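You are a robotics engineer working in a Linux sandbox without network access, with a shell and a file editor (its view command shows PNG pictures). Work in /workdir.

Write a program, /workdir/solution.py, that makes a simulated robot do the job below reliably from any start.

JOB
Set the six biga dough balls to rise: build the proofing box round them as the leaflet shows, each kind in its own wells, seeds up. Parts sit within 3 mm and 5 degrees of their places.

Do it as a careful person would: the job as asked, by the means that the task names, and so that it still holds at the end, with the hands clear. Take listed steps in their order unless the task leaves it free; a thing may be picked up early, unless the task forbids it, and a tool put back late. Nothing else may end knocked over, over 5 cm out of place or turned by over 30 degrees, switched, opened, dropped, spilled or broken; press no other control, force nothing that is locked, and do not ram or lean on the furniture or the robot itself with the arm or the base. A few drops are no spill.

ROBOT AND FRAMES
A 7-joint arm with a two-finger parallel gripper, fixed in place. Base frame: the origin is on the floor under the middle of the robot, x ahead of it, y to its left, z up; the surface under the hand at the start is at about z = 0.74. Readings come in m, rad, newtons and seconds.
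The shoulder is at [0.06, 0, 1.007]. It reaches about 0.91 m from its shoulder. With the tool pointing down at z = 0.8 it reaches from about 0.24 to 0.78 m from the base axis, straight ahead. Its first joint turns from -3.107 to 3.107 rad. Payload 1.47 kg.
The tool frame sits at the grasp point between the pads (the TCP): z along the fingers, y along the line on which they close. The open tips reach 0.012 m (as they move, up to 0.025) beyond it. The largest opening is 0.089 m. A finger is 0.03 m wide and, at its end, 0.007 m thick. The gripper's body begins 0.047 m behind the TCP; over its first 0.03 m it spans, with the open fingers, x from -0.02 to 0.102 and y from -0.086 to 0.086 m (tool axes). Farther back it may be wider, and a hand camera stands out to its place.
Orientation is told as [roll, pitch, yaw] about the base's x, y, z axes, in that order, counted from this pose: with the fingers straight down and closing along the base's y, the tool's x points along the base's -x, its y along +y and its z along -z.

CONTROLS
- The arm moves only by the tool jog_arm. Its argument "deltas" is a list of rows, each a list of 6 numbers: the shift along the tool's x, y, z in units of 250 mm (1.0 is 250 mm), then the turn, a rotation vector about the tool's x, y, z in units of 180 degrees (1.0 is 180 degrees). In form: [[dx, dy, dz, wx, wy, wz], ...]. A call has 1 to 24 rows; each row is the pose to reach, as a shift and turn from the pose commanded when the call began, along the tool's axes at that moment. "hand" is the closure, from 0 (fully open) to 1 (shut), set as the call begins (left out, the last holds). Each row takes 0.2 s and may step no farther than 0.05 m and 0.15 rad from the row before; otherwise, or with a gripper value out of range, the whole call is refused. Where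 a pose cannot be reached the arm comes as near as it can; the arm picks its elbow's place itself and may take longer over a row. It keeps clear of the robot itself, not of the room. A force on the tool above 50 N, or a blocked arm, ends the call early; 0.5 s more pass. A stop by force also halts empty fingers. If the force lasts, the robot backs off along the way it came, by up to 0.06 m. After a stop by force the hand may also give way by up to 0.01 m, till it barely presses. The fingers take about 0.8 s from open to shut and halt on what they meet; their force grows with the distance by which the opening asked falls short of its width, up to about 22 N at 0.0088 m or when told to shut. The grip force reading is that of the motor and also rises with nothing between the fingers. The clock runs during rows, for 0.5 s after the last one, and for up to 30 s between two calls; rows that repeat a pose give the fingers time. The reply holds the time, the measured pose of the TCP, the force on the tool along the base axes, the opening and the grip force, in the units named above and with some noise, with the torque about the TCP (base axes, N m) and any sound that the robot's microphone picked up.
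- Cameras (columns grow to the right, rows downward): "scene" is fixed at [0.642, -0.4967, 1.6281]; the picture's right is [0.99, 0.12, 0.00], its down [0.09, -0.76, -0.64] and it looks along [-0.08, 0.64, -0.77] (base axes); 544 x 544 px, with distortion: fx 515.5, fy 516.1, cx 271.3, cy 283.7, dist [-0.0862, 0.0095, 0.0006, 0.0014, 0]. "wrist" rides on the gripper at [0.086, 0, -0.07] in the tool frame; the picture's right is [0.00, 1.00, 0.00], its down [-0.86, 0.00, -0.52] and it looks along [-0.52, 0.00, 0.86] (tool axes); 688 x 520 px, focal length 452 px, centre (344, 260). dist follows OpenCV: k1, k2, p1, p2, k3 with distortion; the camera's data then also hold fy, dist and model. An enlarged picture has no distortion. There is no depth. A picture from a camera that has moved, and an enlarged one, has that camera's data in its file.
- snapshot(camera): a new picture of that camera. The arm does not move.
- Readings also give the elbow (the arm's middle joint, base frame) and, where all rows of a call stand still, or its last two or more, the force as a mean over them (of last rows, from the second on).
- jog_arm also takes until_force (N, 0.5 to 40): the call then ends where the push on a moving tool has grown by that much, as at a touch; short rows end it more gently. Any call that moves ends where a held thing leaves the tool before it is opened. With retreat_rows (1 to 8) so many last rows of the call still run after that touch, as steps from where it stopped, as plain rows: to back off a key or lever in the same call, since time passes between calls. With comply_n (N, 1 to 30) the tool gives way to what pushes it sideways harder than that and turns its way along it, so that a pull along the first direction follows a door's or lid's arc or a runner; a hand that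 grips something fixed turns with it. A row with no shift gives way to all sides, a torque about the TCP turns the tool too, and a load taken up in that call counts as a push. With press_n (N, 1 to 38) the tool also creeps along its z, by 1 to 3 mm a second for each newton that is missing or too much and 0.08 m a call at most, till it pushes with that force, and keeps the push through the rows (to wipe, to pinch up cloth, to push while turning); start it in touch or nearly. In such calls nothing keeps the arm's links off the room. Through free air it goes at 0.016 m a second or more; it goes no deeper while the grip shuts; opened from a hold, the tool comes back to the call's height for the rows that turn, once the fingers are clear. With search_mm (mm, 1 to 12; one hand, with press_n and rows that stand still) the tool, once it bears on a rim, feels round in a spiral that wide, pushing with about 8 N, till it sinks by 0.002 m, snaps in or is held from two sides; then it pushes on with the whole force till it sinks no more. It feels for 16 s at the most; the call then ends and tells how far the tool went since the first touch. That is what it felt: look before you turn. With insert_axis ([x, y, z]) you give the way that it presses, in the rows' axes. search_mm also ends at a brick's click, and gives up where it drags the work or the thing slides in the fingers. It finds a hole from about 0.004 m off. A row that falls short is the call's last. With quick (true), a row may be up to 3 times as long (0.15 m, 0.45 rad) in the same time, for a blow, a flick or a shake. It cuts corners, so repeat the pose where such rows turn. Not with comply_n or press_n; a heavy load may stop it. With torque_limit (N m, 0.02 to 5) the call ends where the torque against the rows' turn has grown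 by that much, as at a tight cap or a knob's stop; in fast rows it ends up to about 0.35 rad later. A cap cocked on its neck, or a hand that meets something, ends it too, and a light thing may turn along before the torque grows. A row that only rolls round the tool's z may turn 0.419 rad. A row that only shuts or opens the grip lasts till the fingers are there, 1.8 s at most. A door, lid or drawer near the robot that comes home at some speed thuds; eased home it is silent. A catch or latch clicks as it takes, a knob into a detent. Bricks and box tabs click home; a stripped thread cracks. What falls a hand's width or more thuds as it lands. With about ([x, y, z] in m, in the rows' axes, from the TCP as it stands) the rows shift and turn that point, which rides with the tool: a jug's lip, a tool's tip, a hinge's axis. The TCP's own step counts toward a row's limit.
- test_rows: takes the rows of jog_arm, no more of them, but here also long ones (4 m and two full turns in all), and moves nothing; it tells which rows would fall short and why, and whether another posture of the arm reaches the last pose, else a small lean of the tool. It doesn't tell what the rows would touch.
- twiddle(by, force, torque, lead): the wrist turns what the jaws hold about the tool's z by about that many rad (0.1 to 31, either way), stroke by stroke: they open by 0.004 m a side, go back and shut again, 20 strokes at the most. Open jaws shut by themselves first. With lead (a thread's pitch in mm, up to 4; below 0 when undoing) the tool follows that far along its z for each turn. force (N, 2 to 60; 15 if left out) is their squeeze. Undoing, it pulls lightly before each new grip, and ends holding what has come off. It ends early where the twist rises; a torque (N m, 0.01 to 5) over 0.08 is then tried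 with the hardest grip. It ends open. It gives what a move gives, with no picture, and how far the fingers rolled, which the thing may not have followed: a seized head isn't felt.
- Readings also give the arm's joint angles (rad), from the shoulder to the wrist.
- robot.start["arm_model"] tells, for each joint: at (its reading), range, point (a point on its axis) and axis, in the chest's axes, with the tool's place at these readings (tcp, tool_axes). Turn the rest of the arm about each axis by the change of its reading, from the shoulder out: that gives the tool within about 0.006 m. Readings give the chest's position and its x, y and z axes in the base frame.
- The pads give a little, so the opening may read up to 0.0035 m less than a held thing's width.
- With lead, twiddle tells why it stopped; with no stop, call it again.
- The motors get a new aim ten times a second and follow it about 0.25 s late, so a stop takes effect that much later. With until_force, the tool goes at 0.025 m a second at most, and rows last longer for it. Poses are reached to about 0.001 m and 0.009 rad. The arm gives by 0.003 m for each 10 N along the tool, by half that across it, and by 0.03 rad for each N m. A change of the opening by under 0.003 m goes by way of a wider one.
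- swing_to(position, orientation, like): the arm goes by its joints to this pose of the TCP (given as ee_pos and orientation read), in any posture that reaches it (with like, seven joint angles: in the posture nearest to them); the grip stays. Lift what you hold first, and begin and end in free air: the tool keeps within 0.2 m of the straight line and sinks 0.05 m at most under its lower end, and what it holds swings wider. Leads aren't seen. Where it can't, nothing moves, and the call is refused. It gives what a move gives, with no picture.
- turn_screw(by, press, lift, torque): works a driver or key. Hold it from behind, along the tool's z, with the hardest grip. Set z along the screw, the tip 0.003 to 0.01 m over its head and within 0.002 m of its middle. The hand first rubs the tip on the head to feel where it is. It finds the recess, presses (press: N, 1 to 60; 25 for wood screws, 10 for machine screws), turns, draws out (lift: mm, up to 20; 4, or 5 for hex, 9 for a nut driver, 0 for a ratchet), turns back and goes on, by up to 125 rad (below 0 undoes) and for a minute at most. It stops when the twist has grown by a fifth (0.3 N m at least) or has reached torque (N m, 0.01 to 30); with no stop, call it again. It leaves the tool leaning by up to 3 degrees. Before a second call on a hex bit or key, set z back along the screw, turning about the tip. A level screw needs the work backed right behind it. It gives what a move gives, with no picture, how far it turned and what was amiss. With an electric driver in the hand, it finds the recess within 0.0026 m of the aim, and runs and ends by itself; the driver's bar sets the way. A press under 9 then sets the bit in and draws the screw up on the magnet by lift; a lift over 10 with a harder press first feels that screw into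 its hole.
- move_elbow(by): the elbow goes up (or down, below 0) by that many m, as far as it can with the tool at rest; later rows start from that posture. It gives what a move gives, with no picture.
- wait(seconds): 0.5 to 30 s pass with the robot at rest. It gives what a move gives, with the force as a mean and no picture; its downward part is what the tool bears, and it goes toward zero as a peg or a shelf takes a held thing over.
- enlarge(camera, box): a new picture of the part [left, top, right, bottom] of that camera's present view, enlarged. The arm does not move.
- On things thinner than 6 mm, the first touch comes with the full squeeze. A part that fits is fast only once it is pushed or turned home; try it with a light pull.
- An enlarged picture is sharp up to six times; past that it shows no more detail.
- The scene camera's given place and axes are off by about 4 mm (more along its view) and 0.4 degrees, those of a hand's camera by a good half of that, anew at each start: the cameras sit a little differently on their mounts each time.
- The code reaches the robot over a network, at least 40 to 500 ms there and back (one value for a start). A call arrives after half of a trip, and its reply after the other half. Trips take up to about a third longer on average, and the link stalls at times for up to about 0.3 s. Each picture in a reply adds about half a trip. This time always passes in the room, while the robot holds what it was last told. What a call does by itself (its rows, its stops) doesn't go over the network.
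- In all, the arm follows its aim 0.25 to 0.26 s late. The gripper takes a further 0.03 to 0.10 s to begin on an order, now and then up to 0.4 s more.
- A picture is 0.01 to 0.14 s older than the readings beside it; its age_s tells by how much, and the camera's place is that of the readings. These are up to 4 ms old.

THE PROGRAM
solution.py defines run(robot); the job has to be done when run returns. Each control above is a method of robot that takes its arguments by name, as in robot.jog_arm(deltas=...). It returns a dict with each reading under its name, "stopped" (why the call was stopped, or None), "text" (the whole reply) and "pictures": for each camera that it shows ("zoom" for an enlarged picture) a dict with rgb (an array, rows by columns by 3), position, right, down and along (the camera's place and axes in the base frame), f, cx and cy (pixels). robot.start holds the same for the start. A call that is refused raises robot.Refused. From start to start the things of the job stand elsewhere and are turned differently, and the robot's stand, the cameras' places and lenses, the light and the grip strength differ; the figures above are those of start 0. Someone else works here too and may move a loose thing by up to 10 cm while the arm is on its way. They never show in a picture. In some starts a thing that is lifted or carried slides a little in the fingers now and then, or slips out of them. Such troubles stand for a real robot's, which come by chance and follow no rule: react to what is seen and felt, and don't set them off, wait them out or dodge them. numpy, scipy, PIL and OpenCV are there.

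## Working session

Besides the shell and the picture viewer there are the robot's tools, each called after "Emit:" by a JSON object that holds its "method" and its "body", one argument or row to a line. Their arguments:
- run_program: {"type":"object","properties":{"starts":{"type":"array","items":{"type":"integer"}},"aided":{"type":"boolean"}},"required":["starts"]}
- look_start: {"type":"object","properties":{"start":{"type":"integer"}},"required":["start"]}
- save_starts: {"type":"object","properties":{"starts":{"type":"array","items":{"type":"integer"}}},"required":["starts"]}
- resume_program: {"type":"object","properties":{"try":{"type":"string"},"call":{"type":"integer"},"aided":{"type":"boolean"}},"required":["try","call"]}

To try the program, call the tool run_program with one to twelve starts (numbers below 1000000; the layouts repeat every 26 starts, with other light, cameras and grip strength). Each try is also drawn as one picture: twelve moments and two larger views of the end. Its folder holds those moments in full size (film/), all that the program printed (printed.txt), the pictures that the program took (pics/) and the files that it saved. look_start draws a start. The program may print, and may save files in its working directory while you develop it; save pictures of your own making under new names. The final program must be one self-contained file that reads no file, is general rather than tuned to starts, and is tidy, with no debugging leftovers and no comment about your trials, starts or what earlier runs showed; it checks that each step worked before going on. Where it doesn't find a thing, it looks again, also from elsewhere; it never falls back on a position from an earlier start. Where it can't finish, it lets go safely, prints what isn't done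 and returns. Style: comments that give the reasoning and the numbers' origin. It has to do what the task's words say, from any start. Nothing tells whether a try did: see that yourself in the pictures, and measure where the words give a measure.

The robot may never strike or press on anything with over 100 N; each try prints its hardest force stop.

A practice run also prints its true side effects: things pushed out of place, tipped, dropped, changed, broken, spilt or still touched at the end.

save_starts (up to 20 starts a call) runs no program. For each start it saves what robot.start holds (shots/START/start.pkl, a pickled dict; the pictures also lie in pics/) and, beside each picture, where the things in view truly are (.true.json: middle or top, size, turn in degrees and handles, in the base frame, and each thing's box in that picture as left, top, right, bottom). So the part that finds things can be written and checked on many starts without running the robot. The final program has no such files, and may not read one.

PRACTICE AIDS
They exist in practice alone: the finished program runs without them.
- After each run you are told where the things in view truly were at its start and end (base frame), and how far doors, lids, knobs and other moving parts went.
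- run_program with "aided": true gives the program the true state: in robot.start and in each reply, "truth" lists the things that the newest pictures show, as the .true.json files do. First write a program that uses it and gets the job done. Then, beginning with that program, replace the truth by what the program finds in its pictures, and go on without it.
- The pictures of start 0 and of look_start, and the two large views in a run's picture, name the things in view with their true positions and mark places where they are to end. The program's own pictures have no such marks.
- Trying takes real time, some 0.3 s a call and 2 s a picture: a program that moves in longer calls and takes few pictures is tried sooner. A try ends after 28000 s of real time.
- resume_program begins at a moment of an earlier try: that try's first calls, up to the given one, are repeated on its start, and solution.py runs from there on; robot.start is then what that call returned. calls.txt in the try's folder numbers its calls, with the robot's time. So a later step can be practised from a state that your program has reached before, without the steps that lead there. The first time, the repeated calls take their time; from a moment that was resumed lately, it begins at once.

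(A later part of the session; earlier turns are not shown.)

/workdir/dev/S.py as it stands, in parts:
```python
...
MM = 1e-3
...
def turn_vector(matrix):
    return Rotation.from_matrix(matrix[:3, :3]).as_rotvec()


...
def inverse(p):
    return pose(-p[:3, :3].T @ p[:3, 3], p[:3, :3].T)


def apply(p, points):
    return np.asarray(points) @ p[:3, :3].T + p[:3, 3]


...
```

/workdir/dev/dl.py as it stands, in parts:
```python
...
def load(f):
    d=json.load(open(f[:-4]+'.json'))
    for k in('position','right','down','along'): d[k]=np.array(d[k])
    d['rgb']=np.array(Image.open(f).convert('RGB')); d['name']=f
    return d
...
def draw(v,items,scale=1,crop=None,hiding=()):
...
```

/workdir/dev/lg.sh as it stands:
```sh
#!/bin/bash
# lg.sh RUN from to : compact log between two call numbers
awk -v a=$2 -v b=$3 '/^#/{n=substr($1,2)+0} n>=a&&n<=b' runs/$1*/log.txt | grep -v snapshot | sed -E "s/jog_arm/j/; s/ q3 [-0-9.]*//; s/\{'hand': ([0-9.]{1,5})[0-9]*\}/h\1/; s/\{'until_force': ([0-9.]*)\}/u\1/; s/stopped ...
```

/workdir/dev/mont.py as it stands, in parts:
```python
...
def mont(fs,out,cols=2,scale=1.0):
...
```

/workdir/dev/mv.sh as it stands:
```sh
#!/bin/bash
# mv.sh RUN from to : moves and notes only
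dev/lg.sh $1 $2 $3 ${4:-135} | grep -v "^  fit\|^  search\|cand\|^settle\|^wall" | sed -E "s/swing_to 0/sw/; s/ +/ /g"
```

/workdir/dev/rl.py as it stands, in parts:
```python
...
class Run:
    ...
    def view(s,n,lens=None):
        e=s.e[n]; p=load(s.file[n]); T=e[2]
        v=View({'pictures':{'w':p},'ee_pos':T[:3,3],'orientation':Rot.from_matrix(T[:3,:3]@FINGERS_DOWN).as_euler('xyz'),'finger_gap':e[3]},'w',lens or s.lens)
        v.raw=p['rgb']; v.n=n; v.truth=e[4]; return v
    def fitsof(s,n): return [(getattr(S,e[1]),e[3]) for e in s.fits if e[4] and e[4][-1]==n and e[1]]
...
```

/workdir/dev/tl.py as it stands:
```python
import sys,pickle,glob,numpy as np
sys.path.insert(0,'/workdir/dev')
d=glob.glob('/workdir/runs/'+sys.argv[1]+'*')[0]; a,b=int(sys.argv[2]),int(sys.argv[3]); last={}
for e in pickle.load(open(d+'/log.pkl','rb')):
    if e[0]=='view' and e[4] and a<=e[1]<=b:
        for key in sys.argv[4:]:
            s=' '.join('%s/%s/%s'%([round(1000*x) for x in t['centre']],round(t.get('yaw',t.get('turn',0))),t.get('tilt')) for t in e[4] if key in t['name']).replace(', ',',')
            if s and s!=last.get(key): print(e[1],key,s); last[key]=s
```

```bash
cd /workdir; dev/mv.sh 037_start256 388 404 130; echo; dev/lg.sh 037_start256 662 690 140;  python3 dev/rl.py 037_start256 3 0.7 398 400 | tail -1; python3 - <<'E'
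import pickle,glob,sys
sys.path.insert(0,'dev')
from S import *
for d in sorted(glob.glob('runs/037*')):
    f=[e[1] for e in pickle.load(open(d+'/log.pkl','rb')) if e[0]=='lens'][0]; print(d[-3:],(f[:3,3]/MM).round(1),(turn_vector(f)/MM).round(1))
E
```

```text
check [1.5,-0.02,-0.] 0 1.727e-05
===== 9 flax seed dough ball after call 388
#389 806.0 sw [480.1,6.6,927.4] F [0.5,0.4,-0.6] [0.02,0.,-0.01] gap 88.6/0N 
#390 809.5 sw [337.1,-251.8,922.4] F [0.4,0.5,-0.2] [-0.02,0.01,-0.02] gap 88.6/0N 
#391 810.5 sw [337.6,-252.,892.8] F [-0.3,0.2,-0.2] [0.,-0.02,0.] gap 88.6/0N 
#393 814.0 sw [381.7,-145.2,892.7] F [-0.2,0.2,-0.8] [-0.01,-0.02,-0.01] gap 88.6/0N 
#395 816.9 sw [330.4,-165.3,901.] F [-0.1,0.3,-1.2] [-0.01,-0.05,0.] gap 88.6/0N 
lean 51.1 0.7893 0.7318 [350.5,-191.5,763.75]
#397 834.3 j 1 h0.346 [330.6,-165.3,901.1] F [0.3,-0.9,-0.3] [-0.01,-0.02,0.02] gap 57.9/0N 
#398 841.4 sw [311.9,-106.,911.9] F [-0.5,-0.5,0.6] [0.,-0.02,-0.05] gap 57.9/0N 
#400 847.1 j 8 u4 [336.3,-159.7,815.4] F [0.7,1.,-0.6] [-0.01,0.02,0.04] gap 57.9/0N 
#402 848.7 j 10 u4 [337.6,-162.5,811.7] F [0.3,-0.6,0.2] [0.,0.,0.] gap 57.9/0N out of reach, approached as far as the arm can: r
#403 849.8 j 2 [337.3,-161.2,817.] F [1.2,0.7,0.4] [-0.02,0.01,0.] gap 57.9/0N 
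TROUBLE the hand touched something on its way
#404 851.9 j 7 [310.8,-106.,910.9] F [0.2,-0.2,0.1] [-0.01,-0.01,0.05] gap 57.9/0N 

  fit LONG_PANE [662.] d [1.46,1.01,-4.22] [8.08,-9.09,6.41] sup 0.94 0.79 at [632.38,228.25,880.39] -87.35
#663 1393.9 j 8  [558.4,58.3,970.4] F [0.5,0.4,-0.9] [0.02,-0.03,-0.02] gap 4.7/27N 
  fit LONG_PANE [664.] d [0.01,0.55,0.53] [-0.01,1.76,-4.42] sup 0.90 0.77 at [560.36,23.76,874.94] -88.70
  fit BASE [664.] d [0.06,-0.16,-0.] [0.,0.,0.03] sup 0.87 0.80 at [473.82,-27.58,740.42] -88.89
  fit BASE [664.] d [0.07,-0.16,-0.] [0.,0.,0.03] sup 0.87 0.80 at [473.82,-27.58,740.42] -88.89
#665 1395.6 j 3  [558.,10.1,970.3] F [-0.2,0.3,-0.4] [0.04,0.01,-0.01] gap 4.7/27N 
#666 1396.8 j 2 u4 [557.6,9.1,959.3] F [-0.5,0.,-1.] [0.01,-0.02,-0.01] gap 4.7/26N 
  fit LONG_PANE [667.] d [0.19,0.08,-4.56] [1.6,-29.88,-4.17] sup 0.78 0.71 at [559.69,-27.7,869.48] -88.47
  fit LONG_PANE [667.] d [0.19,0.08,-4.56] [1.6,-29.88,-4.17] sup 0.78 0.71 at [559.69,-27.7,869.48] -88.47
  fit LONG_PANE [667.] d [0.08,0.09,-7.2] [0.97,-23.11,-4.19] sup 0.77 0.70 at [559.72,-27.4,867.86] -88.47
  fit LONG_PANE [667.] d [-0.43,0.13,-8.01] [0.56,-5.12,-4.84] sup 0.74 0.71 at [559.78,-26.43,864.02] -88.42
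  fit LONG_PANE [667.] d [-2.04,0.09,-1.91] [1.51,66.19,-3.54] sup 0.56 0.53 at [559.52,-21.3,851.63] -88.47
  fit BASE [664.,667.] d [0.13,0.11,-0.] [0.,0.,0.12] sup 0.91 0.95 at [473.94,-27.72,740.42] -88.89
  fit BASE [664.,667.] d [0.13,0.11,-0.] [0.,0.,0.12] sup 0.91 0.95 at [473.94,-27.72,740.42] -88.89
settle [-0.27,1.65,-6.06] [27.41,-0.32,-7.28]
#668 1398.5 j 2  [558.1,8.3,955.] F [-0.1,-1.4,-1.] [0.02,-0.05,0.] gap 4.7/27N 
settle [-0.19,0.22,-0.87] [2.41,-0.89,7.71]
#669 1399.6 j 2  [557.3,8.8,953.7] F [0.,-0.5,-1.3] [0.03,-0.01,-0.01] gap 4.7/27N 
settle [0.3,-0.39,0.47] [1.41,-0.9,-1.3]
#670 1400.8 j 3  [557.3,8.8,953.8] F [0.1,0.3,-0.1] [0.01,0.01,-0.03] gap 4.7/26N 
#671 1403.1 j 8 u3 [557.,7.6,944.7] F [0.1,-0.4,-0.8] [-0.01,-0.02,-0.04] gap 4.7/27N 
#672 1404.4 j 3  [557.,7.5,945.] F [0.5,-0.9,-0.7] [-0.02,-0.01,0.04] gap 4.7/27N 
entry False [0.4,-1.2,-0.6,-0.03,-0.02,0.07] -0.03038 -4.17
  fit LONG_PANE [673.] d [0.54,0.3,-2.16] [0.73,-12.35,1.34] sup 0.69 0.59 at [559.01,-27.45,856.87] -88.89
  fit LONG_PANE [673.] d [0.54,0.3,-2.16] [0.73,-12.35,1.34] sup 0.69 0.59 at [559.01,-27.45,856.87] -88.89
  fit LONG_PANE [673.] d [0.45,0.26,-4.25] [0.67,-1.21,2.29] sup 0.67 0.58 at [558.91,-26.78,854.56] -88.94
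  fit LONG_PANE [673.] d [-0.16,0.28,-3.59] [1.33,26.,2.37] sup 0.62 0.61 at [558.85,-25.07,848.95] -88.93
  fit LONG_PANE [673.] d [-0.71,0.3,-2.43] [1.76,64.95,2.25] sup 0.55 0.53 at [558.79,-21.99,842.56] -88.90
  fit LONG_PANE [673.] d [0.53,0.32,-2.65] [0.7,70.24,1.19] sup 0.69 0.58 at [559.04,-27.83,857.53] -88.89
  fit LONG_PANE [673.] d [-0.2,0.31,0.11] [1.08,-56.02,1.21] sup 0.61 0.49 at [558.97,-24.77,853.08] -88.87
  fit LONG_PANE [673.] d [0.16,0.28,-4.95] [0.6,80.53,1.99] sup 0.68 0.58 at [558.95,-27.19,855.46] -88.93
  fit LONG_PANE [673.] d [0.19,0.3,-3.15] [1.12,-46.83,1.96] sup 0.63 0.51 at [558.89,-23.99,852.06] -88.91
  fit LONG_PANE [673.] d [-0.55,0.27,-5.66] [0.84,100.09,2.54] sup 0.65 0.60 at [558.86,-25.96,851.49] -88.95
  fit LONG_PANE [673.] d [0.3,0.26,-0.49] [1.74,-36.26,2.67] sup 0.57 0.53 at [558.77,-23.06,845.07] -88.94
  fit LONG_PANE [673.] d [-1.63,0.32,-3.74] [1.59,140.39,2.04] sup 0.56 0.53 at [558.83,-22.99,844.29] -88.90
  fit LONG_PANE [673.] d [0.25,0.29,-0.8] [1.99,-6.26,2.26] sup 0.55 0.51 at [558.75,-20.56,840.47] -88.90
swung -12.35
#674 1409.7 j 19 u7 [557.7,9.1,859.4] F [-0.1,1.1,0.7] [0.13,0.,0.01] gap 4.7/27N TOUCH19
left 11.25
#675 1411.0 j 2 u7 [557.8,9.1,859.4] F [0.6,1.1,0.7] [-0.15,-0.04,0.04] gap 4.7/26N TOUCH2
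left 11.18
#676 1413.1 j 7  [558.6,7.3,952.7] F [-0.6,2.1,-0.9] [0.26,0.08,-0.03] gap 4.7/27N 
#677 1414.1 j 2  [558.,6.3,952.3] F [0.3,0.9,-1.7] [0.1,0.01,0.02] gap 4.7/26N 
#678 1415.2 j 2 u4 [557.8,7.9,951.8] F [0.,0.8,-1.4] [0.04,0.02,-0.01] gap 4.7/27N 
  fit LONG_PANE [679.] d [-0.22,-0.29,1.54] [0.71,-6.62,-2.67] sup 0.69 0.62 at [559.71,-26.35,861.84] -88.80
  fit LONG_PANE [679.] d [-0.22,-0.29,1.54] [0.71,-6.62,-2.67] sup 0.69 0.62 at [559.71,-26.35,861.84] -88.80
  fit LONG_PANE [679.] d [-0.3,-0.25,-1.01] [0.18,-1.7,-3.26] sup 0.71 0.63 at [559.79,-26.21,860.21] -88.77
  fit LONG_PANE [679.] d [-1.1,-0.33,-1.] [0.17,10.59,-1.72] sup 0.73 0.73 at [559.65,-26.01,855.73] -88.85
  fit LONG_PANE [679.] d [-1.22,-0.25,-3.66] [-0.13,16.07,-2.77] sup 0.71 0.67 at [559.76,-25.75,854.2] -88.79
  fit BASE [664.,679.] d [-0.38,0.05,-0.] [0.,0.,-0.14] sup 0.86 0.78 at [473.98,-27.34,740.42] -88.90
  fit BASE [664.,679.] d [-0.38,0.05,-0.] [0.,0.,-0.11] sup 0.86 0.78 at [473.98,-27.33,740.42] -88.89
settle [-0.2,1.03,7.69] [-11.84,-0.02,-0.73]
#680 1416.9 j 2  [558.3,9.9,959.2] F [-0.4,-0.4,-1.6] [0.02,-0.04,0.02] gap 4.7/27N 
settle [-0.85,0.18,-0.13] [0.14,1.2,-1.69]
#681 1418.0 j 2  [556.7,9.9,958.7] F [-0.1,-1.,-1.] [0.04,0.03,0.01] gap 4.7/26N 
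settle [0.75,0.18,0.37] [0.14,1.2,-1.69]
#682 1419.0 j 2  [557.6,10.8,959.4] F [-1.2,-0.3,-0.7] [0.07,0.,0.01] gap 4.7/26N 
#683 1420.3 j 3  [557.5,10.7,959.4] F [0.6,0.1,-1.1] [0.04,0.01,0.] gap 4.7/27N 
#684 1422.8 j 9 u3 [557.2,9.5,950.4] F [-0.5,-1.2,-1.3] [-0.07,0.02,0.03] gap 4.7/27N 
#685 1424.0 j 3  [557.3,9.7,950.5] F [-0.8,-2.,0.4] [-0.15,0.03,0.02] gap 4.7/26N 
entry False [-1.4,-2.1,1.5,-0.19,0.02,0.02] -0.1896 -3.393
#686 1428.7 j 20  [557.5,9.9,952.4] F [0.5,-3.1,-0.8] [-0.24,-0.05,0.04] gap 4.7/26N 
#687 1430.2 j 4  [556.9,9.7,952.4] F [-0.4,-2.7,-0.5] [-0.16,0.02,0.] gap 4.7/27N 
#688 1431.2 j 2 u3 [557.5,9.6,950.4] F [0.2,-1.8,-0.8] [-0.12,0.,0.02] gap 4.7/27N 
#689 1432.5 j 3  [557.6,9.8,950.5] F [-0.4,-3.,-1.5] [-0.18,0.01,0.04] gap 4.7/27N 
entry False [-1.,-3.1,-0.4,-0.22,0.,0.04] -0.22 -3.323
#690 1437.2 j 20  [557.7,10.3,952.3] F [1.,-2.7,-0.2] [-0.21,-0.01,-0.01] gap 4.7/26N 
234 [ 0.8 -0.2 -4. ] [ 2.9  3.4 -0.6]
235 [-1.1  0.6  0.8] [0.9 2.6 0.3]
236 [-0.5 -2.3  0.9] [ 3.  -0.   1.6]
239 [-1.8 -1.9 -4. ] [-0.5  0.3 -1.6]
249 [0.3 3.8 0.7] [ 0.3 -2.6 -2.7]
251 [ 0.5  0.4 -1.6] [ 1.9 -3.9 -1.2]
253 [ 0.1 -0.2 -0.8] [-0.  -0.8  2.3]
255 [ 1.9  0.2 -5.3] [ 1.9 -1.4  0. ]
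256 [ 3.9 -1.8 -0.9] [3.4 0.2 0.1]
258 [0.5 1.4 1. ] [ 2.1 -3.5  1.9]Traceback (most recent call last):
  File "/workdir/dev/rl.py", line 26, in <module>
    r=Run(sys.argv[1]); r.show([int(a) for a in sys.argv[4:]],int(sys.argv[2]),float(sys.argv[3]))
                        ~~~~~~^^^^^^^^^^^^^^^^^^^^^^^^^^^^^^^^^^^^^^^^^^^^^^^^^^^^^^^^^^^^^^^^^^^^
  File "/workdir/dev/rl.py", line 22, in show
    I=Image.fromarray(draw(s.view(n),s.fitsof(n))); ImageDraw.Draw(I).text((3,3),'#%d'%n,fill='red'); ims.append(np.array(I))
                           ~~~~~~^^^
  File "/workdir/dev/rl.py", line 15, in view
    e=s.e[n]; p=load(s.file[n]); T=e[2]
      ~~~^^^
KeyError: 398
```

```bash
cd /workdir; grep "^#402" runs/037_start256/log.txt; grep -E "^ *402" runs/037_start256/calls.txt | cut -c1-400; dev/lg.sh 037_start256 652 662 150; python3 dev/tl.py 037_start256 652 720 "long side pane" | cut -c1-200; cat > dev/t98.py <<'E'
from rl import *
r=Run('037_start256')
ims=[]
for n in (662,667):
    v=r.view(n); ims+= [v.raw, draw(v,r.fitsof(n)[:1])]
mont(ims,'v/a.png',2,1)
E
python3 dev/t98.py
```

```text
#402 848.7 jog_arm 10 {'until_force': 4} [337.6,-162.5,811.7] F [0.3,-0.6,0.2] [0.,0.,0.] gap 57.9/0N q3 0.85  out of reach, approached as far as the arm can: row 3 (row 3: the arm would meet the robot's body; short by 0.007 m and 0.0 rad)
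402 848.7 s jog_arm
  fit BASE [650.,652.] d [-0.13,-0.05,-0.] [0.,0.,-0.3] sup 0.98 0.97 at [473.98,-27.52,740.42] -88.90
  fit BASE [650.,652.] d [-0.13,-0.05,-0.] [0.,0.,-0.29] sup 0.98 0.97 at [473.98,-27.52,740.42] -88.90
  fit PAN [650.,652.] d [-0.15,-0.92,-0.] [0.,0.,-0.13] sup 0.85 0.92 at [473.6,-27.16,780.42] -89.13
pan [-0.36,-0.38,-0.] -0.2373
===== 10 long side pane after call 652
#653 1377.9 j 1 h0.831 [485.5,-4.8,970.3] F [-0.6,0.2,-0.7] [-0.03,-0.02,-0.01] gap 14.2/0N 
#654 1380.6 swing_to 0  [632.9,264.4,907.5] F [-0.8,0.3,-0.4] [0.01,0.02,-0.02] gap 14.2/0N 
  fit LONG_PANE [655.] d [0.54,-1.73,-0.1] [-24.13,-0.19,-0.54] sup 0.98 0.96 at [632.65,228.41,748.34] -87.08
#656 1383.3 j 3 u4 [634.3,266.1,887.3] F [0.5,-0.3,0.7] [-0.06,0.02,-0.01] gap 14.2/0N 
  fit LONG_PANE [655.,657.] d [-0.01,-0.03,0.01] [-0.22,0.03,-0.13] sup 0.87 0.67 at [632.62,228.42,748.35] -87.09
#658 1386.4 j 10 u4 [634.4,264.9,847.4] F [0.5,-0.9,-0.3] [-0.04,0.02,0.] gap 14.2/0N 
#659 1387.7 j 1 h1.0 [633.7,264.9,847.4] F [-2.4,-0.8,-0.4] [-0.02,0.14,-0.06] gap 4.7/26N 
#660 1389.3 j 5  [633.4,264.7,878.1] F [-0.5,0.6,-1.] [0.05,0.01,-0.04] gap 4.7/26N 
#661 1391.2 j 6  [633.1,264.5,974.7] F [1.,-0.5,-0.4] [0.03,0.03,-0.01] gap 4.7/27N 
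  fit LONG_PANE [662.] d [1.46,1.01,-4.22] [8.08,-9.09,6.41] sup 0.94 0.79 at [632.38,228.25,880.39] -87.35
652 long side pane [593,227,797]/-87/1 [633,229,797]/-87/1
662 long side pane [594,227,797]/-87/1 [634,229,924]/-87/1
664 long side pane [594,227,797]/-87/1 [560,24,919]/-88/1
667 long side pane [594,227,797]/-87/1 [559,-26,909]/-88/1
673 long side pane [594,227,797]/-87/1 [558,-26,893]/-89/2
679 long side pane [594,227,797]/-87/1 [559,-26,900]/-89/1
694 long side pane [594,227,797]/-87/1 [559,-25,901]/-89/1
701 long side pane [594,227,797]/-87/1 [558,-25,905]/-89/1
719 long side pane [594,227,797]/-87/1 [557,24,911]/-89/1
```

View /workdir/v/a.png

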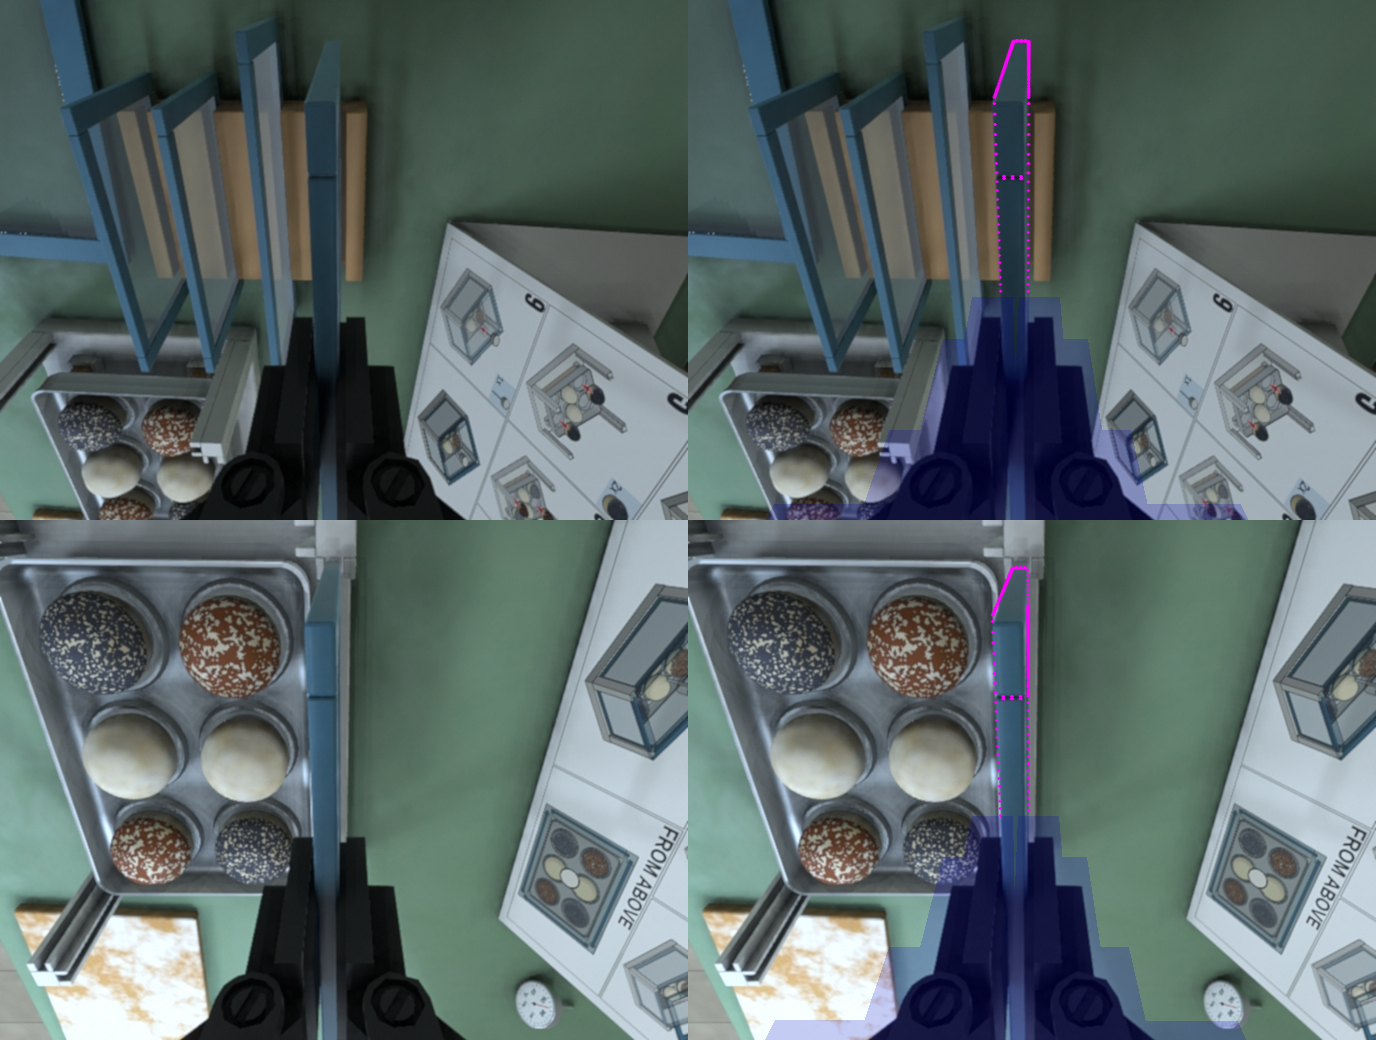

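```bash
cd /workdir; cat > dev/t99.py <<'E'
import sys,pickle,glob,numpy as np,collections
sys.path.insert(0,'dev')
from S import *
np.set_printoptions(suppress=True,precision=1,linewidth=200)
N={'LONG_PANE':('long side pane',49),'SHORT_PANE':('short side pane',49),'TILE':('terracotta warming tile',8.5),'RAIL':('wooden rail',10),'PAN':('roll pan',12),'LID':('proofing box lid',18.7)}
R=collections.defaultdict(list)
for d in sorted(glob.glob('runs/03[1-7]*')+glob.glob('runs/02[6-9]*')):
    L=pickle.load(open(d+'/log.pkl','rb')); V={e[1]:e for e in L if e[0]=='view'}
    seq=collections.OrderedDict()
    for e in L:
        if e[0]=='fit' and e[1] in N and len(e[4])==1 and len(e[8])==6 and abs(e[8][0]-.004)<1e-9:
            n=e[4][0]
            if n not in seq or e[6]>seq[n][6]+.02: seq[n]=e
    cur=None;lastn=-99
    for n,e in seq.items():
        if not V[n][4]: continue
        T=[t for t in V[n][4] if t['name']==N[e[1]][0]]; c=apply(e[3],(0,0,N[e[1]][1]*MM))
        if not T: continue
        t=min(T,key=lambda t:np.linalg.norm(t['centre']-c))
        if n-lastn>16 or cur[0]!=e[1]: cur=[e[1],d[5:],n,[],[]]; R[e[1][-4:]].append(cur); z0=apply(inverse(V[n][2])@e[2],(0,0,N[e[1]][1]*MM))[2]
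        lastn=n; cur[3].append((c[2]-t['centre'][2])/MM); cur[4].append((apply(inverse(V[n][2]),t['centre'])[2]-z0)/MM)
for k,v in R.items():
    e=np.array([c[3][min(2,len(c[3])-1)] for c in v]); print(k,len(v),'err pct',np.percentile(e,[0,5,25,50,75,95,100]))
    for c in v:
        if np.abs(c[3]).max()>4 or np.abs(c[4]).max()>3.5: print('   ',c[1],c[2],'err',np.array(c[3][:6]),'true slide',np.array(c[4][:6]))
E
python3 dev/t99.py
```

```text
TILE 59 err pct [-1.1 -0.9 -0.3  0.1  0.6  1.   1.2]
    034_start215 40 err [-0.1  0.6  0.1] true slide [0.  4.  3.7]
    034_start224 64 err [0.4 0.8 1.2] true slide [1.2 1.3 3.7]
    034_start226 36 err [ 0.1 -0.2  0.1] true slide [0.2 0.1 5.7]
    035_start21 38 err [0.7 0.9 1.2] true slide [2.9 3.3 3.5]
    036_start19 58 err [-0.3 -0.1 -0.4] true slide [0.3 5.3 5.2]
RAIL 109 err pct [ -2.1  -1.6  -0.8  -0.3   0.3   0.9 116.7]
    029_start73 63 err [5.9 5.5 6.2] true slide [0.5 0.1 0.8]
    029_start73 87 err [-0.4] true slide [4.4]
    032_start124 81 err [4.5 4.8 4.4] true slide [0.7 0.9 1.2]
    032_start124 104 err [0.7] true slide [3.9]
    032_start78 62 err [128.9  -0.6   0.5  -0.2] true slide [130.2  -3.6  -2.3  -3.1]
    032_start78 104 err [0.  0.7 0.7] true slide [0.3 0.8 4. ]
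    034_start215 65 err [-0.1  0.6 -1.5] true slide [1.5 4.6 4. ]
    034_start217 61 err [116.7] true slide [121.]
    036_start17 129 err [-0.   0.6 -0.5 -1.2] true slide [1.1 4.7 4.2 3.7]
    036_start19 139 err [ 0.2  0.5 -0.7 -0.4] true slide [0.8 5.8 5.5 5.7]
PAN 51 err pct [-0.9  0.4  1.   1.4  1.6  2.2 11.3]
    027_start61 108 err [1.3 2.1 1.1] true slide [2.9 3.8 2.7]
    028_start66 113 err [1.9 1.8 1.5] true slide [3.3 3.5 3.6]
    032_start124 146 err [2.2 2.2 1.9] true slide [3.5 3.6 3.4]
    032_start76 120 err [1.6 1.3 0.9] true slide [3.6 3.1 2.5]
    034_start214 116 err [1.8 2.2 2.2] true slide [3.1 3.3 3.7]
    034_start220 118 err [130.7   1.2   0.6   1.3] true slide [135.4   2.5   2.3   3.3]
    034_start224 162 err [ 1.8 11.3] true slide [ 2.6 23. ]
    034_start224 188 err [2.3 1.3 2.2 2. ] true slide [3.7 3.1 3.6 3.3]
    036_start17 171 err [1.6 1.1 1.6] true slide [ 2.5 11.3 12. ]
    037_start234 113 err [1.  1.4 1.2] true slide [ 2.6 13.1 13.2]
    037_start251 116 err [2.2 2.1 1.8] true slide [3.6 3.3 2.9]
    037_start255 140 err [0.8 2.5 2.2] true slide [2.1 3.2 5.5]
    037_start256 154 err [1.8 1.2 1.5] true slide [3.5 2.6 2.8]
    037_start258 127 err [1.1 0.7 1.5] true slide [5.7 5.7 6.3]
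PANE 102 err pct [-7.1 -5.5 -3.4 -2.8 -1.9 11.7 28.6]
    026_start59 371 err [-1.5 -3.9 -3.8 -3.3 -0.8 -1.1] true slide [0.1 0.7 0.2 0.8 4.4 4.8]
    026_start59 625 err [-1.8 -3.5 -3.7 -2.6 -3.4] true slide [0.4 0.5 0.2 4.1 6.7]
    027_start61 305 err [ 0.  -2.5 -2.6 -2.8 -1.9 -2.7] true slide [  0.4  -0.8   0.3   0.5 -16.2 -15.1]
    027_start62 325 err [-3.  -2.7 -2.7 -2.8 -6.3 -6.1] true slide [-0.6  0.1  0.3 -0.1  1.4  2. ]
    027_start62 393 err [-7.3 -6.8 -6.7 -5.2] true slide [-7.9 -7.3 -7.2 -7.3]
    027_start62 424 err [-7.] true slide [-9.7]
    027_start62 442 err [-7.1] true slide [-9.]
    027_start62 460 err [-7.  -6.5] true slide [-8.8 -8.5]
    027_start62 481 err [-5.8 -5.6 -6.4 -5.6] true slide [-7.9 -8.1 -8.8 -8.4]
    028_start66 333 err [-1.1 -1.7 -1.4 -1.5 -1.1 -0.7] true slide [1.  0.2 0.6 0.2 0.6 5.4]
    028_start67 368 err [-1.  -3.2 -2.5 -2.8 -0.4 -4.3] true slide [0.6 0.6 0.8 0.6 1.5 1. ]
    029_start69 300 err [-2.1 -4.9 -4.5 -3.8 -1.6 -2.6] true slide [-0.6 -0.6 -0.6 -0.5 -0.4 -0.7]
    029_start69 352 err [-2.6 -3.2 -3.8 -4.5 -2.2 -2.9] true slide [-0.2  0.6 -0.2 -0.6  0.6  0.3]
    029_start72 349 err [-0.6 -1.7 -2.  -1.9 -0.8 -3. ] true slide [ -0.8  -1.   -1.2  -1.1 -16.1 -16.4]
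    029_start73 404 err [-1.3 -3.3 -3.1 -4.  -2.4 -3.1] true slide [ -0.   -0.5  -0.3  -0.9 -16.8 -16.6]
    032_start105 416 err [-1.9 -8.5 -3.8 -3.6 -2.6 -3.3] true slide [ 0.3 -0.2 -0.1 -0.7 -2.4 -2.2]
    032_start124 395 err [-2.4 -2.9 -3.7 -3.8 -1.7 -1.8] true slide [ -2.5  -2.8  -3.   -2.8 -17.  -16. ]
    032_start75 371 err [-1.7 -3.7 -4.  -4.4] true slide [-0.1 -0.1  0.2 -0.4]
    032_start76 405 err [-2.4 -4.1 -3.9 -3.6 -2.8 -2.4] true slide [ 0.8  0.3  0.8  1.  -0.4 -0.8]
    032_start77 334 err [-1.9 -2.8 -3.1 -3.7 -3.8 -4.7] true slide [-1.2 -1.2 -1.2 -1.3 -0.9 -1.4]
    032_start77 393 err [-3.  -4.6 -5.5 -5.  -2.2 -3.8] true slide [-0.3 -0.6 -0.9 -0.4 -0.9 -1.6]
    032_start78 413 err [-2.9 -3.5 -4.2 -3.1 -1.9 -2.5] true slide [-1.9 -1.6 -2.5 -1.5 -1.  -1.3]
    032_start82 324 err [-1.5 -3.9 -3.3 -3.2 -1.  -3.4] true slide [ -0.2  -0.3   0.4   0.7 -18.2 -17.7]
    034_start214 458 err [-2.3 -3.3 -4.5 -4.7 -2.  -0.7] true slide [1.3 1.4 1.1 0.7 0.  0.3]
    034_start216 334 err [-0.8 -1.5 -2.2 -1.5 -1.7 -2.7] true slide [ -0.9   1.1   0.1   0.4 -16.5 -17.5]
    034_start220 361 err [-3.1 -3.7 -4.  -3.  -2.4 -1.9] true slide [-1.3 -1.1 -1.5 -0.8 -0.2  0. ]
    034_start221 362 err [-1.4 -3.4 -4.7 -5.3 -4.7 -5.6] true slide [-0.2  2.5  2.1  2.3  2.4  1.9]
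    034_start221 415 err [-2.8 12.7 10.9 12.7  5.4] true slide [-1.8 -1.3 -1.4 -1.3  4.3]
    034_start221 455 err [ 1.  -0.9 -2.3 -2.  -1.7] true slide [6.4 6.1 6.  6.2 6.6]
    034_start222 342 err [-2.  -2.8 -3.2 -2.7 -3.6 -2.5] true slide [-0.2 -0.3 -0.5 -0.1 -0.5 -0.5]
    034_start224 498 err [-0.9 -3.3 -3.4 -3.9 -0.9 -6.2] true slide [1.4 0.8 0.8 0.5 0.8 0.7]
    037_start236 453 err [-2.1 -2.  -2.3 -2.2 -1.8 -4.2] true slide [-0.4  0.2 -0.7 -0.5  1.6  2. ]
    037_start239 367 err [-2.3 -3.6 -2.9 -2.2 -1.4 -3.5] true slide [-0.  -0.1  0.3  0.7  5.9  5.3]
    037_start239 436 err [-2.5 -3.8 -4.4 -4.4 -2.6 -3.2] true slide [0.6 0.4 0.4 0.6 0.1 0.1]
    037_start249 486 err [-2.3 -2.6 -1.9 -2.3  0.5 -2.5] true slide [-0.   0.2  0.5  0.2 15.9 15.6]
    037_start251 351 err [-2.3 -4.  -3.3 -3.1 -0.4 -1.7] true slide [-2.1 -1.8 -1.8 -2.  -0.7 -0.4]
    037_start255 378 err [-1.1 -2.3 -3.8 -3.9 -1.6 -4.6] true slide [  0.6   1.4   0.9   0.9 -16.2 -16.6]
    037_start255 433 err [-0.9 -2.1 -4.2 -4.8 -1.1 -2.7] true slide [ 1.7  8.   7.9  7.3  0.2 -0.2]
    037_start256 662 err [ 5.4  4.9  9.5 12.9  4.7  6.1] true slide [ 0.8  1.  -0.1  0.7 -0.1 -0.6]
    037_start256 719 err [6.3 6.2 6.8 5.6 6.8 6.3] true slide [10.6 10.  10.4  9.9 10.2  9.8]
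    037_start256 820 err [ 8.3 11.6 14. ] true slide [5.8 5.3 5.6]
    037_start256 848 err [18.4 17.8] true slide [15.5 15.1]
    037_start256 869 err [24.2] true slide [24.6]
    037_start256 887 err [24.] true slide [25.4]
    037_start256 904 err [28.  28.6] true slide [26.  25.4]
    037_start256 924 err [11.7] true slide [19.5]
    037_start256 942 err [6.  9.  6.2 5.5 9.4 7.5] true slide [11.  11.1 11.3 11.  11.1 11.4]
LID 45 err pct [-0.6  0.   0.5  0.8  1.2  1.6  1.8]
    032_start124 520 err [0.7 0.5 1.2] true slide [0.3 4.2 4.8]
    032_start78 556 err [0.6 0.6 1.2 0.1 0.8] true slide [0.3 5.9 6.5 5.6 6.3]
    034_start221 538 err [0.4 1.2 0.9] true slide [0.2 6.4 6.2]
    037_start249 542 err [0.7 1.1 1.6] true slide [0.5 7.7 8.3]
```

```bash
cd /workdir; f=runs/037_start239/log.txt; sed -n '/===== 15/,$p' $f | awk '/^#/{n=$1} /=====|TROUBLE|FOUND|LOST|^lay|^slid/{print n,$0}' | cut -c1-120; grep -B3 "TROUBLE the hand touched" $f | cut -c1-300;  python3 dev/tl.py 037_start239 480 660 "dial thermometer" | cut -c1-200; grep -h "out of reach" runs/03*/log.txt | cut -c1-60,100-260 | head -20
```

```text
 ===== 15 dial thermometer after call 509
#513 FOUND dial thermometer [857.63,-20.79,811.1] -0 180
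#513 TROUBLE there is no way to take the dial thermometer
#531 lay 180 72 54
#538 TROUBLE the hand touched something on its way
#558 TROUBLE there is no way to take the dial thermometer
#576 TROUBLE there is no way to take the dial thermometer
#594 TROUBLE there is no way to take the dial thermometer
#612 TROUBLE there is no way to take the dial thermometer
#630 lay 180 72 54
#637 TROUBLE the hand touched something on its way
  fit THERMOMETER [534.,536.] d [2.66,2.38,-8.58] [0.,0.,0.] sup 0.71 0.69 at [860.98,-20.09,802.55] -0.00
#537 1012.3 jog_arm 12 {'until_force': 4} [847.3,-34.7,765.3] F [-0.5,0.6,0.7] [-0.03,0.05,0.04] gap 52.0/0N q3 0.07 stopped in row 11: the force on the tool changed by as much as was ask
#538 1013.9 jog_arm 5  [824.7,-56.4,791.7] F [-0.5,-0.3,0.1] [0.02,0.,0.02] gap 52.0/0N q3 0.08 
TROUBLE the hand touched something on its way
--
  fit THERMOMETER [633.,635.] d [2.54,2.08,-8.25] [0.,0.,0.] sup 0.67 0.65 at [860.84,-20.18,803.34] -0.00
#636 1255.0 jog_arm 12 {'until_force': 4} [847.9,-32.8,765.3] F [0.6,0.,0.8] [-0.03,0.02,-0.02] gap 52.0/0N q3 0.08 stopped in row 11: the force on the tool changed by as much as was ask
#637 1256.6 jog_arm 5  [824.7,-55.9,793.5] F [-0.5,0.6,-0.8] [0.01,-0.01,0.] gap 52.0/0N q3 0.09 
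TROUBLE the hand touched something on its way
#402 848.7 jog_arm 10 {'until_force': 4} [337.6,-162.5,811.70N q3 0.85  out of reach, approached as far as the arm can: row 3 (row 3: the arm would meet the robot's body; short by 0.007 m and 0.0 rad)
#437 930.4 jog_arm 10 {'until_force': 4} [340.2,-164.2,808.1p 58.1/0N q3 0.92  out of reach, approached as far as the arm can: row 3 (row 3: the arm would meet the robot's body; short by 0.005 m and 0.0 rad)
#472 1009.1 jog_arm 11 {'until_force': 4} [336.5,-158.1,817.9/0N q3 0.81  out of reach, approached as far as the arm can: row 2 (row 2: the arm would meet the robot's body; short by 0.007 m and 0.0 rad)
#473 1009.9 jog_arm 2  [336.5,-158.1,817.5] F [0.1,0.,-0.5] ut of reach, approached as far as the arm can: row 1 (row 1: the arm would meet the robot's body; short by 0.003 m and 0.0 rad)
#507 1084.9 jog_arm 10 {'until_force': 4} [335.7,-165.,812.1gap 58.1/0N q3 0.84  out of reach, approached as far as the arm can: row 3 (row 3: the arm would meet the robot's body; short by 0.007 m and 0.0 rad)
#540 1157.0 jog_arm 8 {'until_force': 4} [333.,-159.6,819.5]57.8/0N q3 0.73  out of reach, approached as far as the arm can: row 7 (row 7: the arm would meet the robot's body; short by 0.005 m and 0.0 rad)
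#542 1158.5 jog_arm 10 {'until_force': 4} [334.3,-160.2,817. 57.8/0N q3 0.79  out of reach, approached as far as the arm can: row 2 (row 2: the arm would meet the robot's body; short by 0.007 m and 0.0 rad)
#543 1159.4 jog_arm 2  [334.2,-160.2,817.7] F [-0.6,-0.3,0.4 out of reach, approached as far as the arm can: row 1 (row 1: the arm would meet the robot's body; short by 0.004 m and 0.017 rad)
#577 1233.0 jog_arm 10 {'until_force': 4} [334.8,-159.9,816.ap 58.2/0N q3 0.79  out of reach, approached as far as the arm can: row 2 (row 2: the arm would meet the robot's body; short by 0.006 m and 0.0 rad)
```

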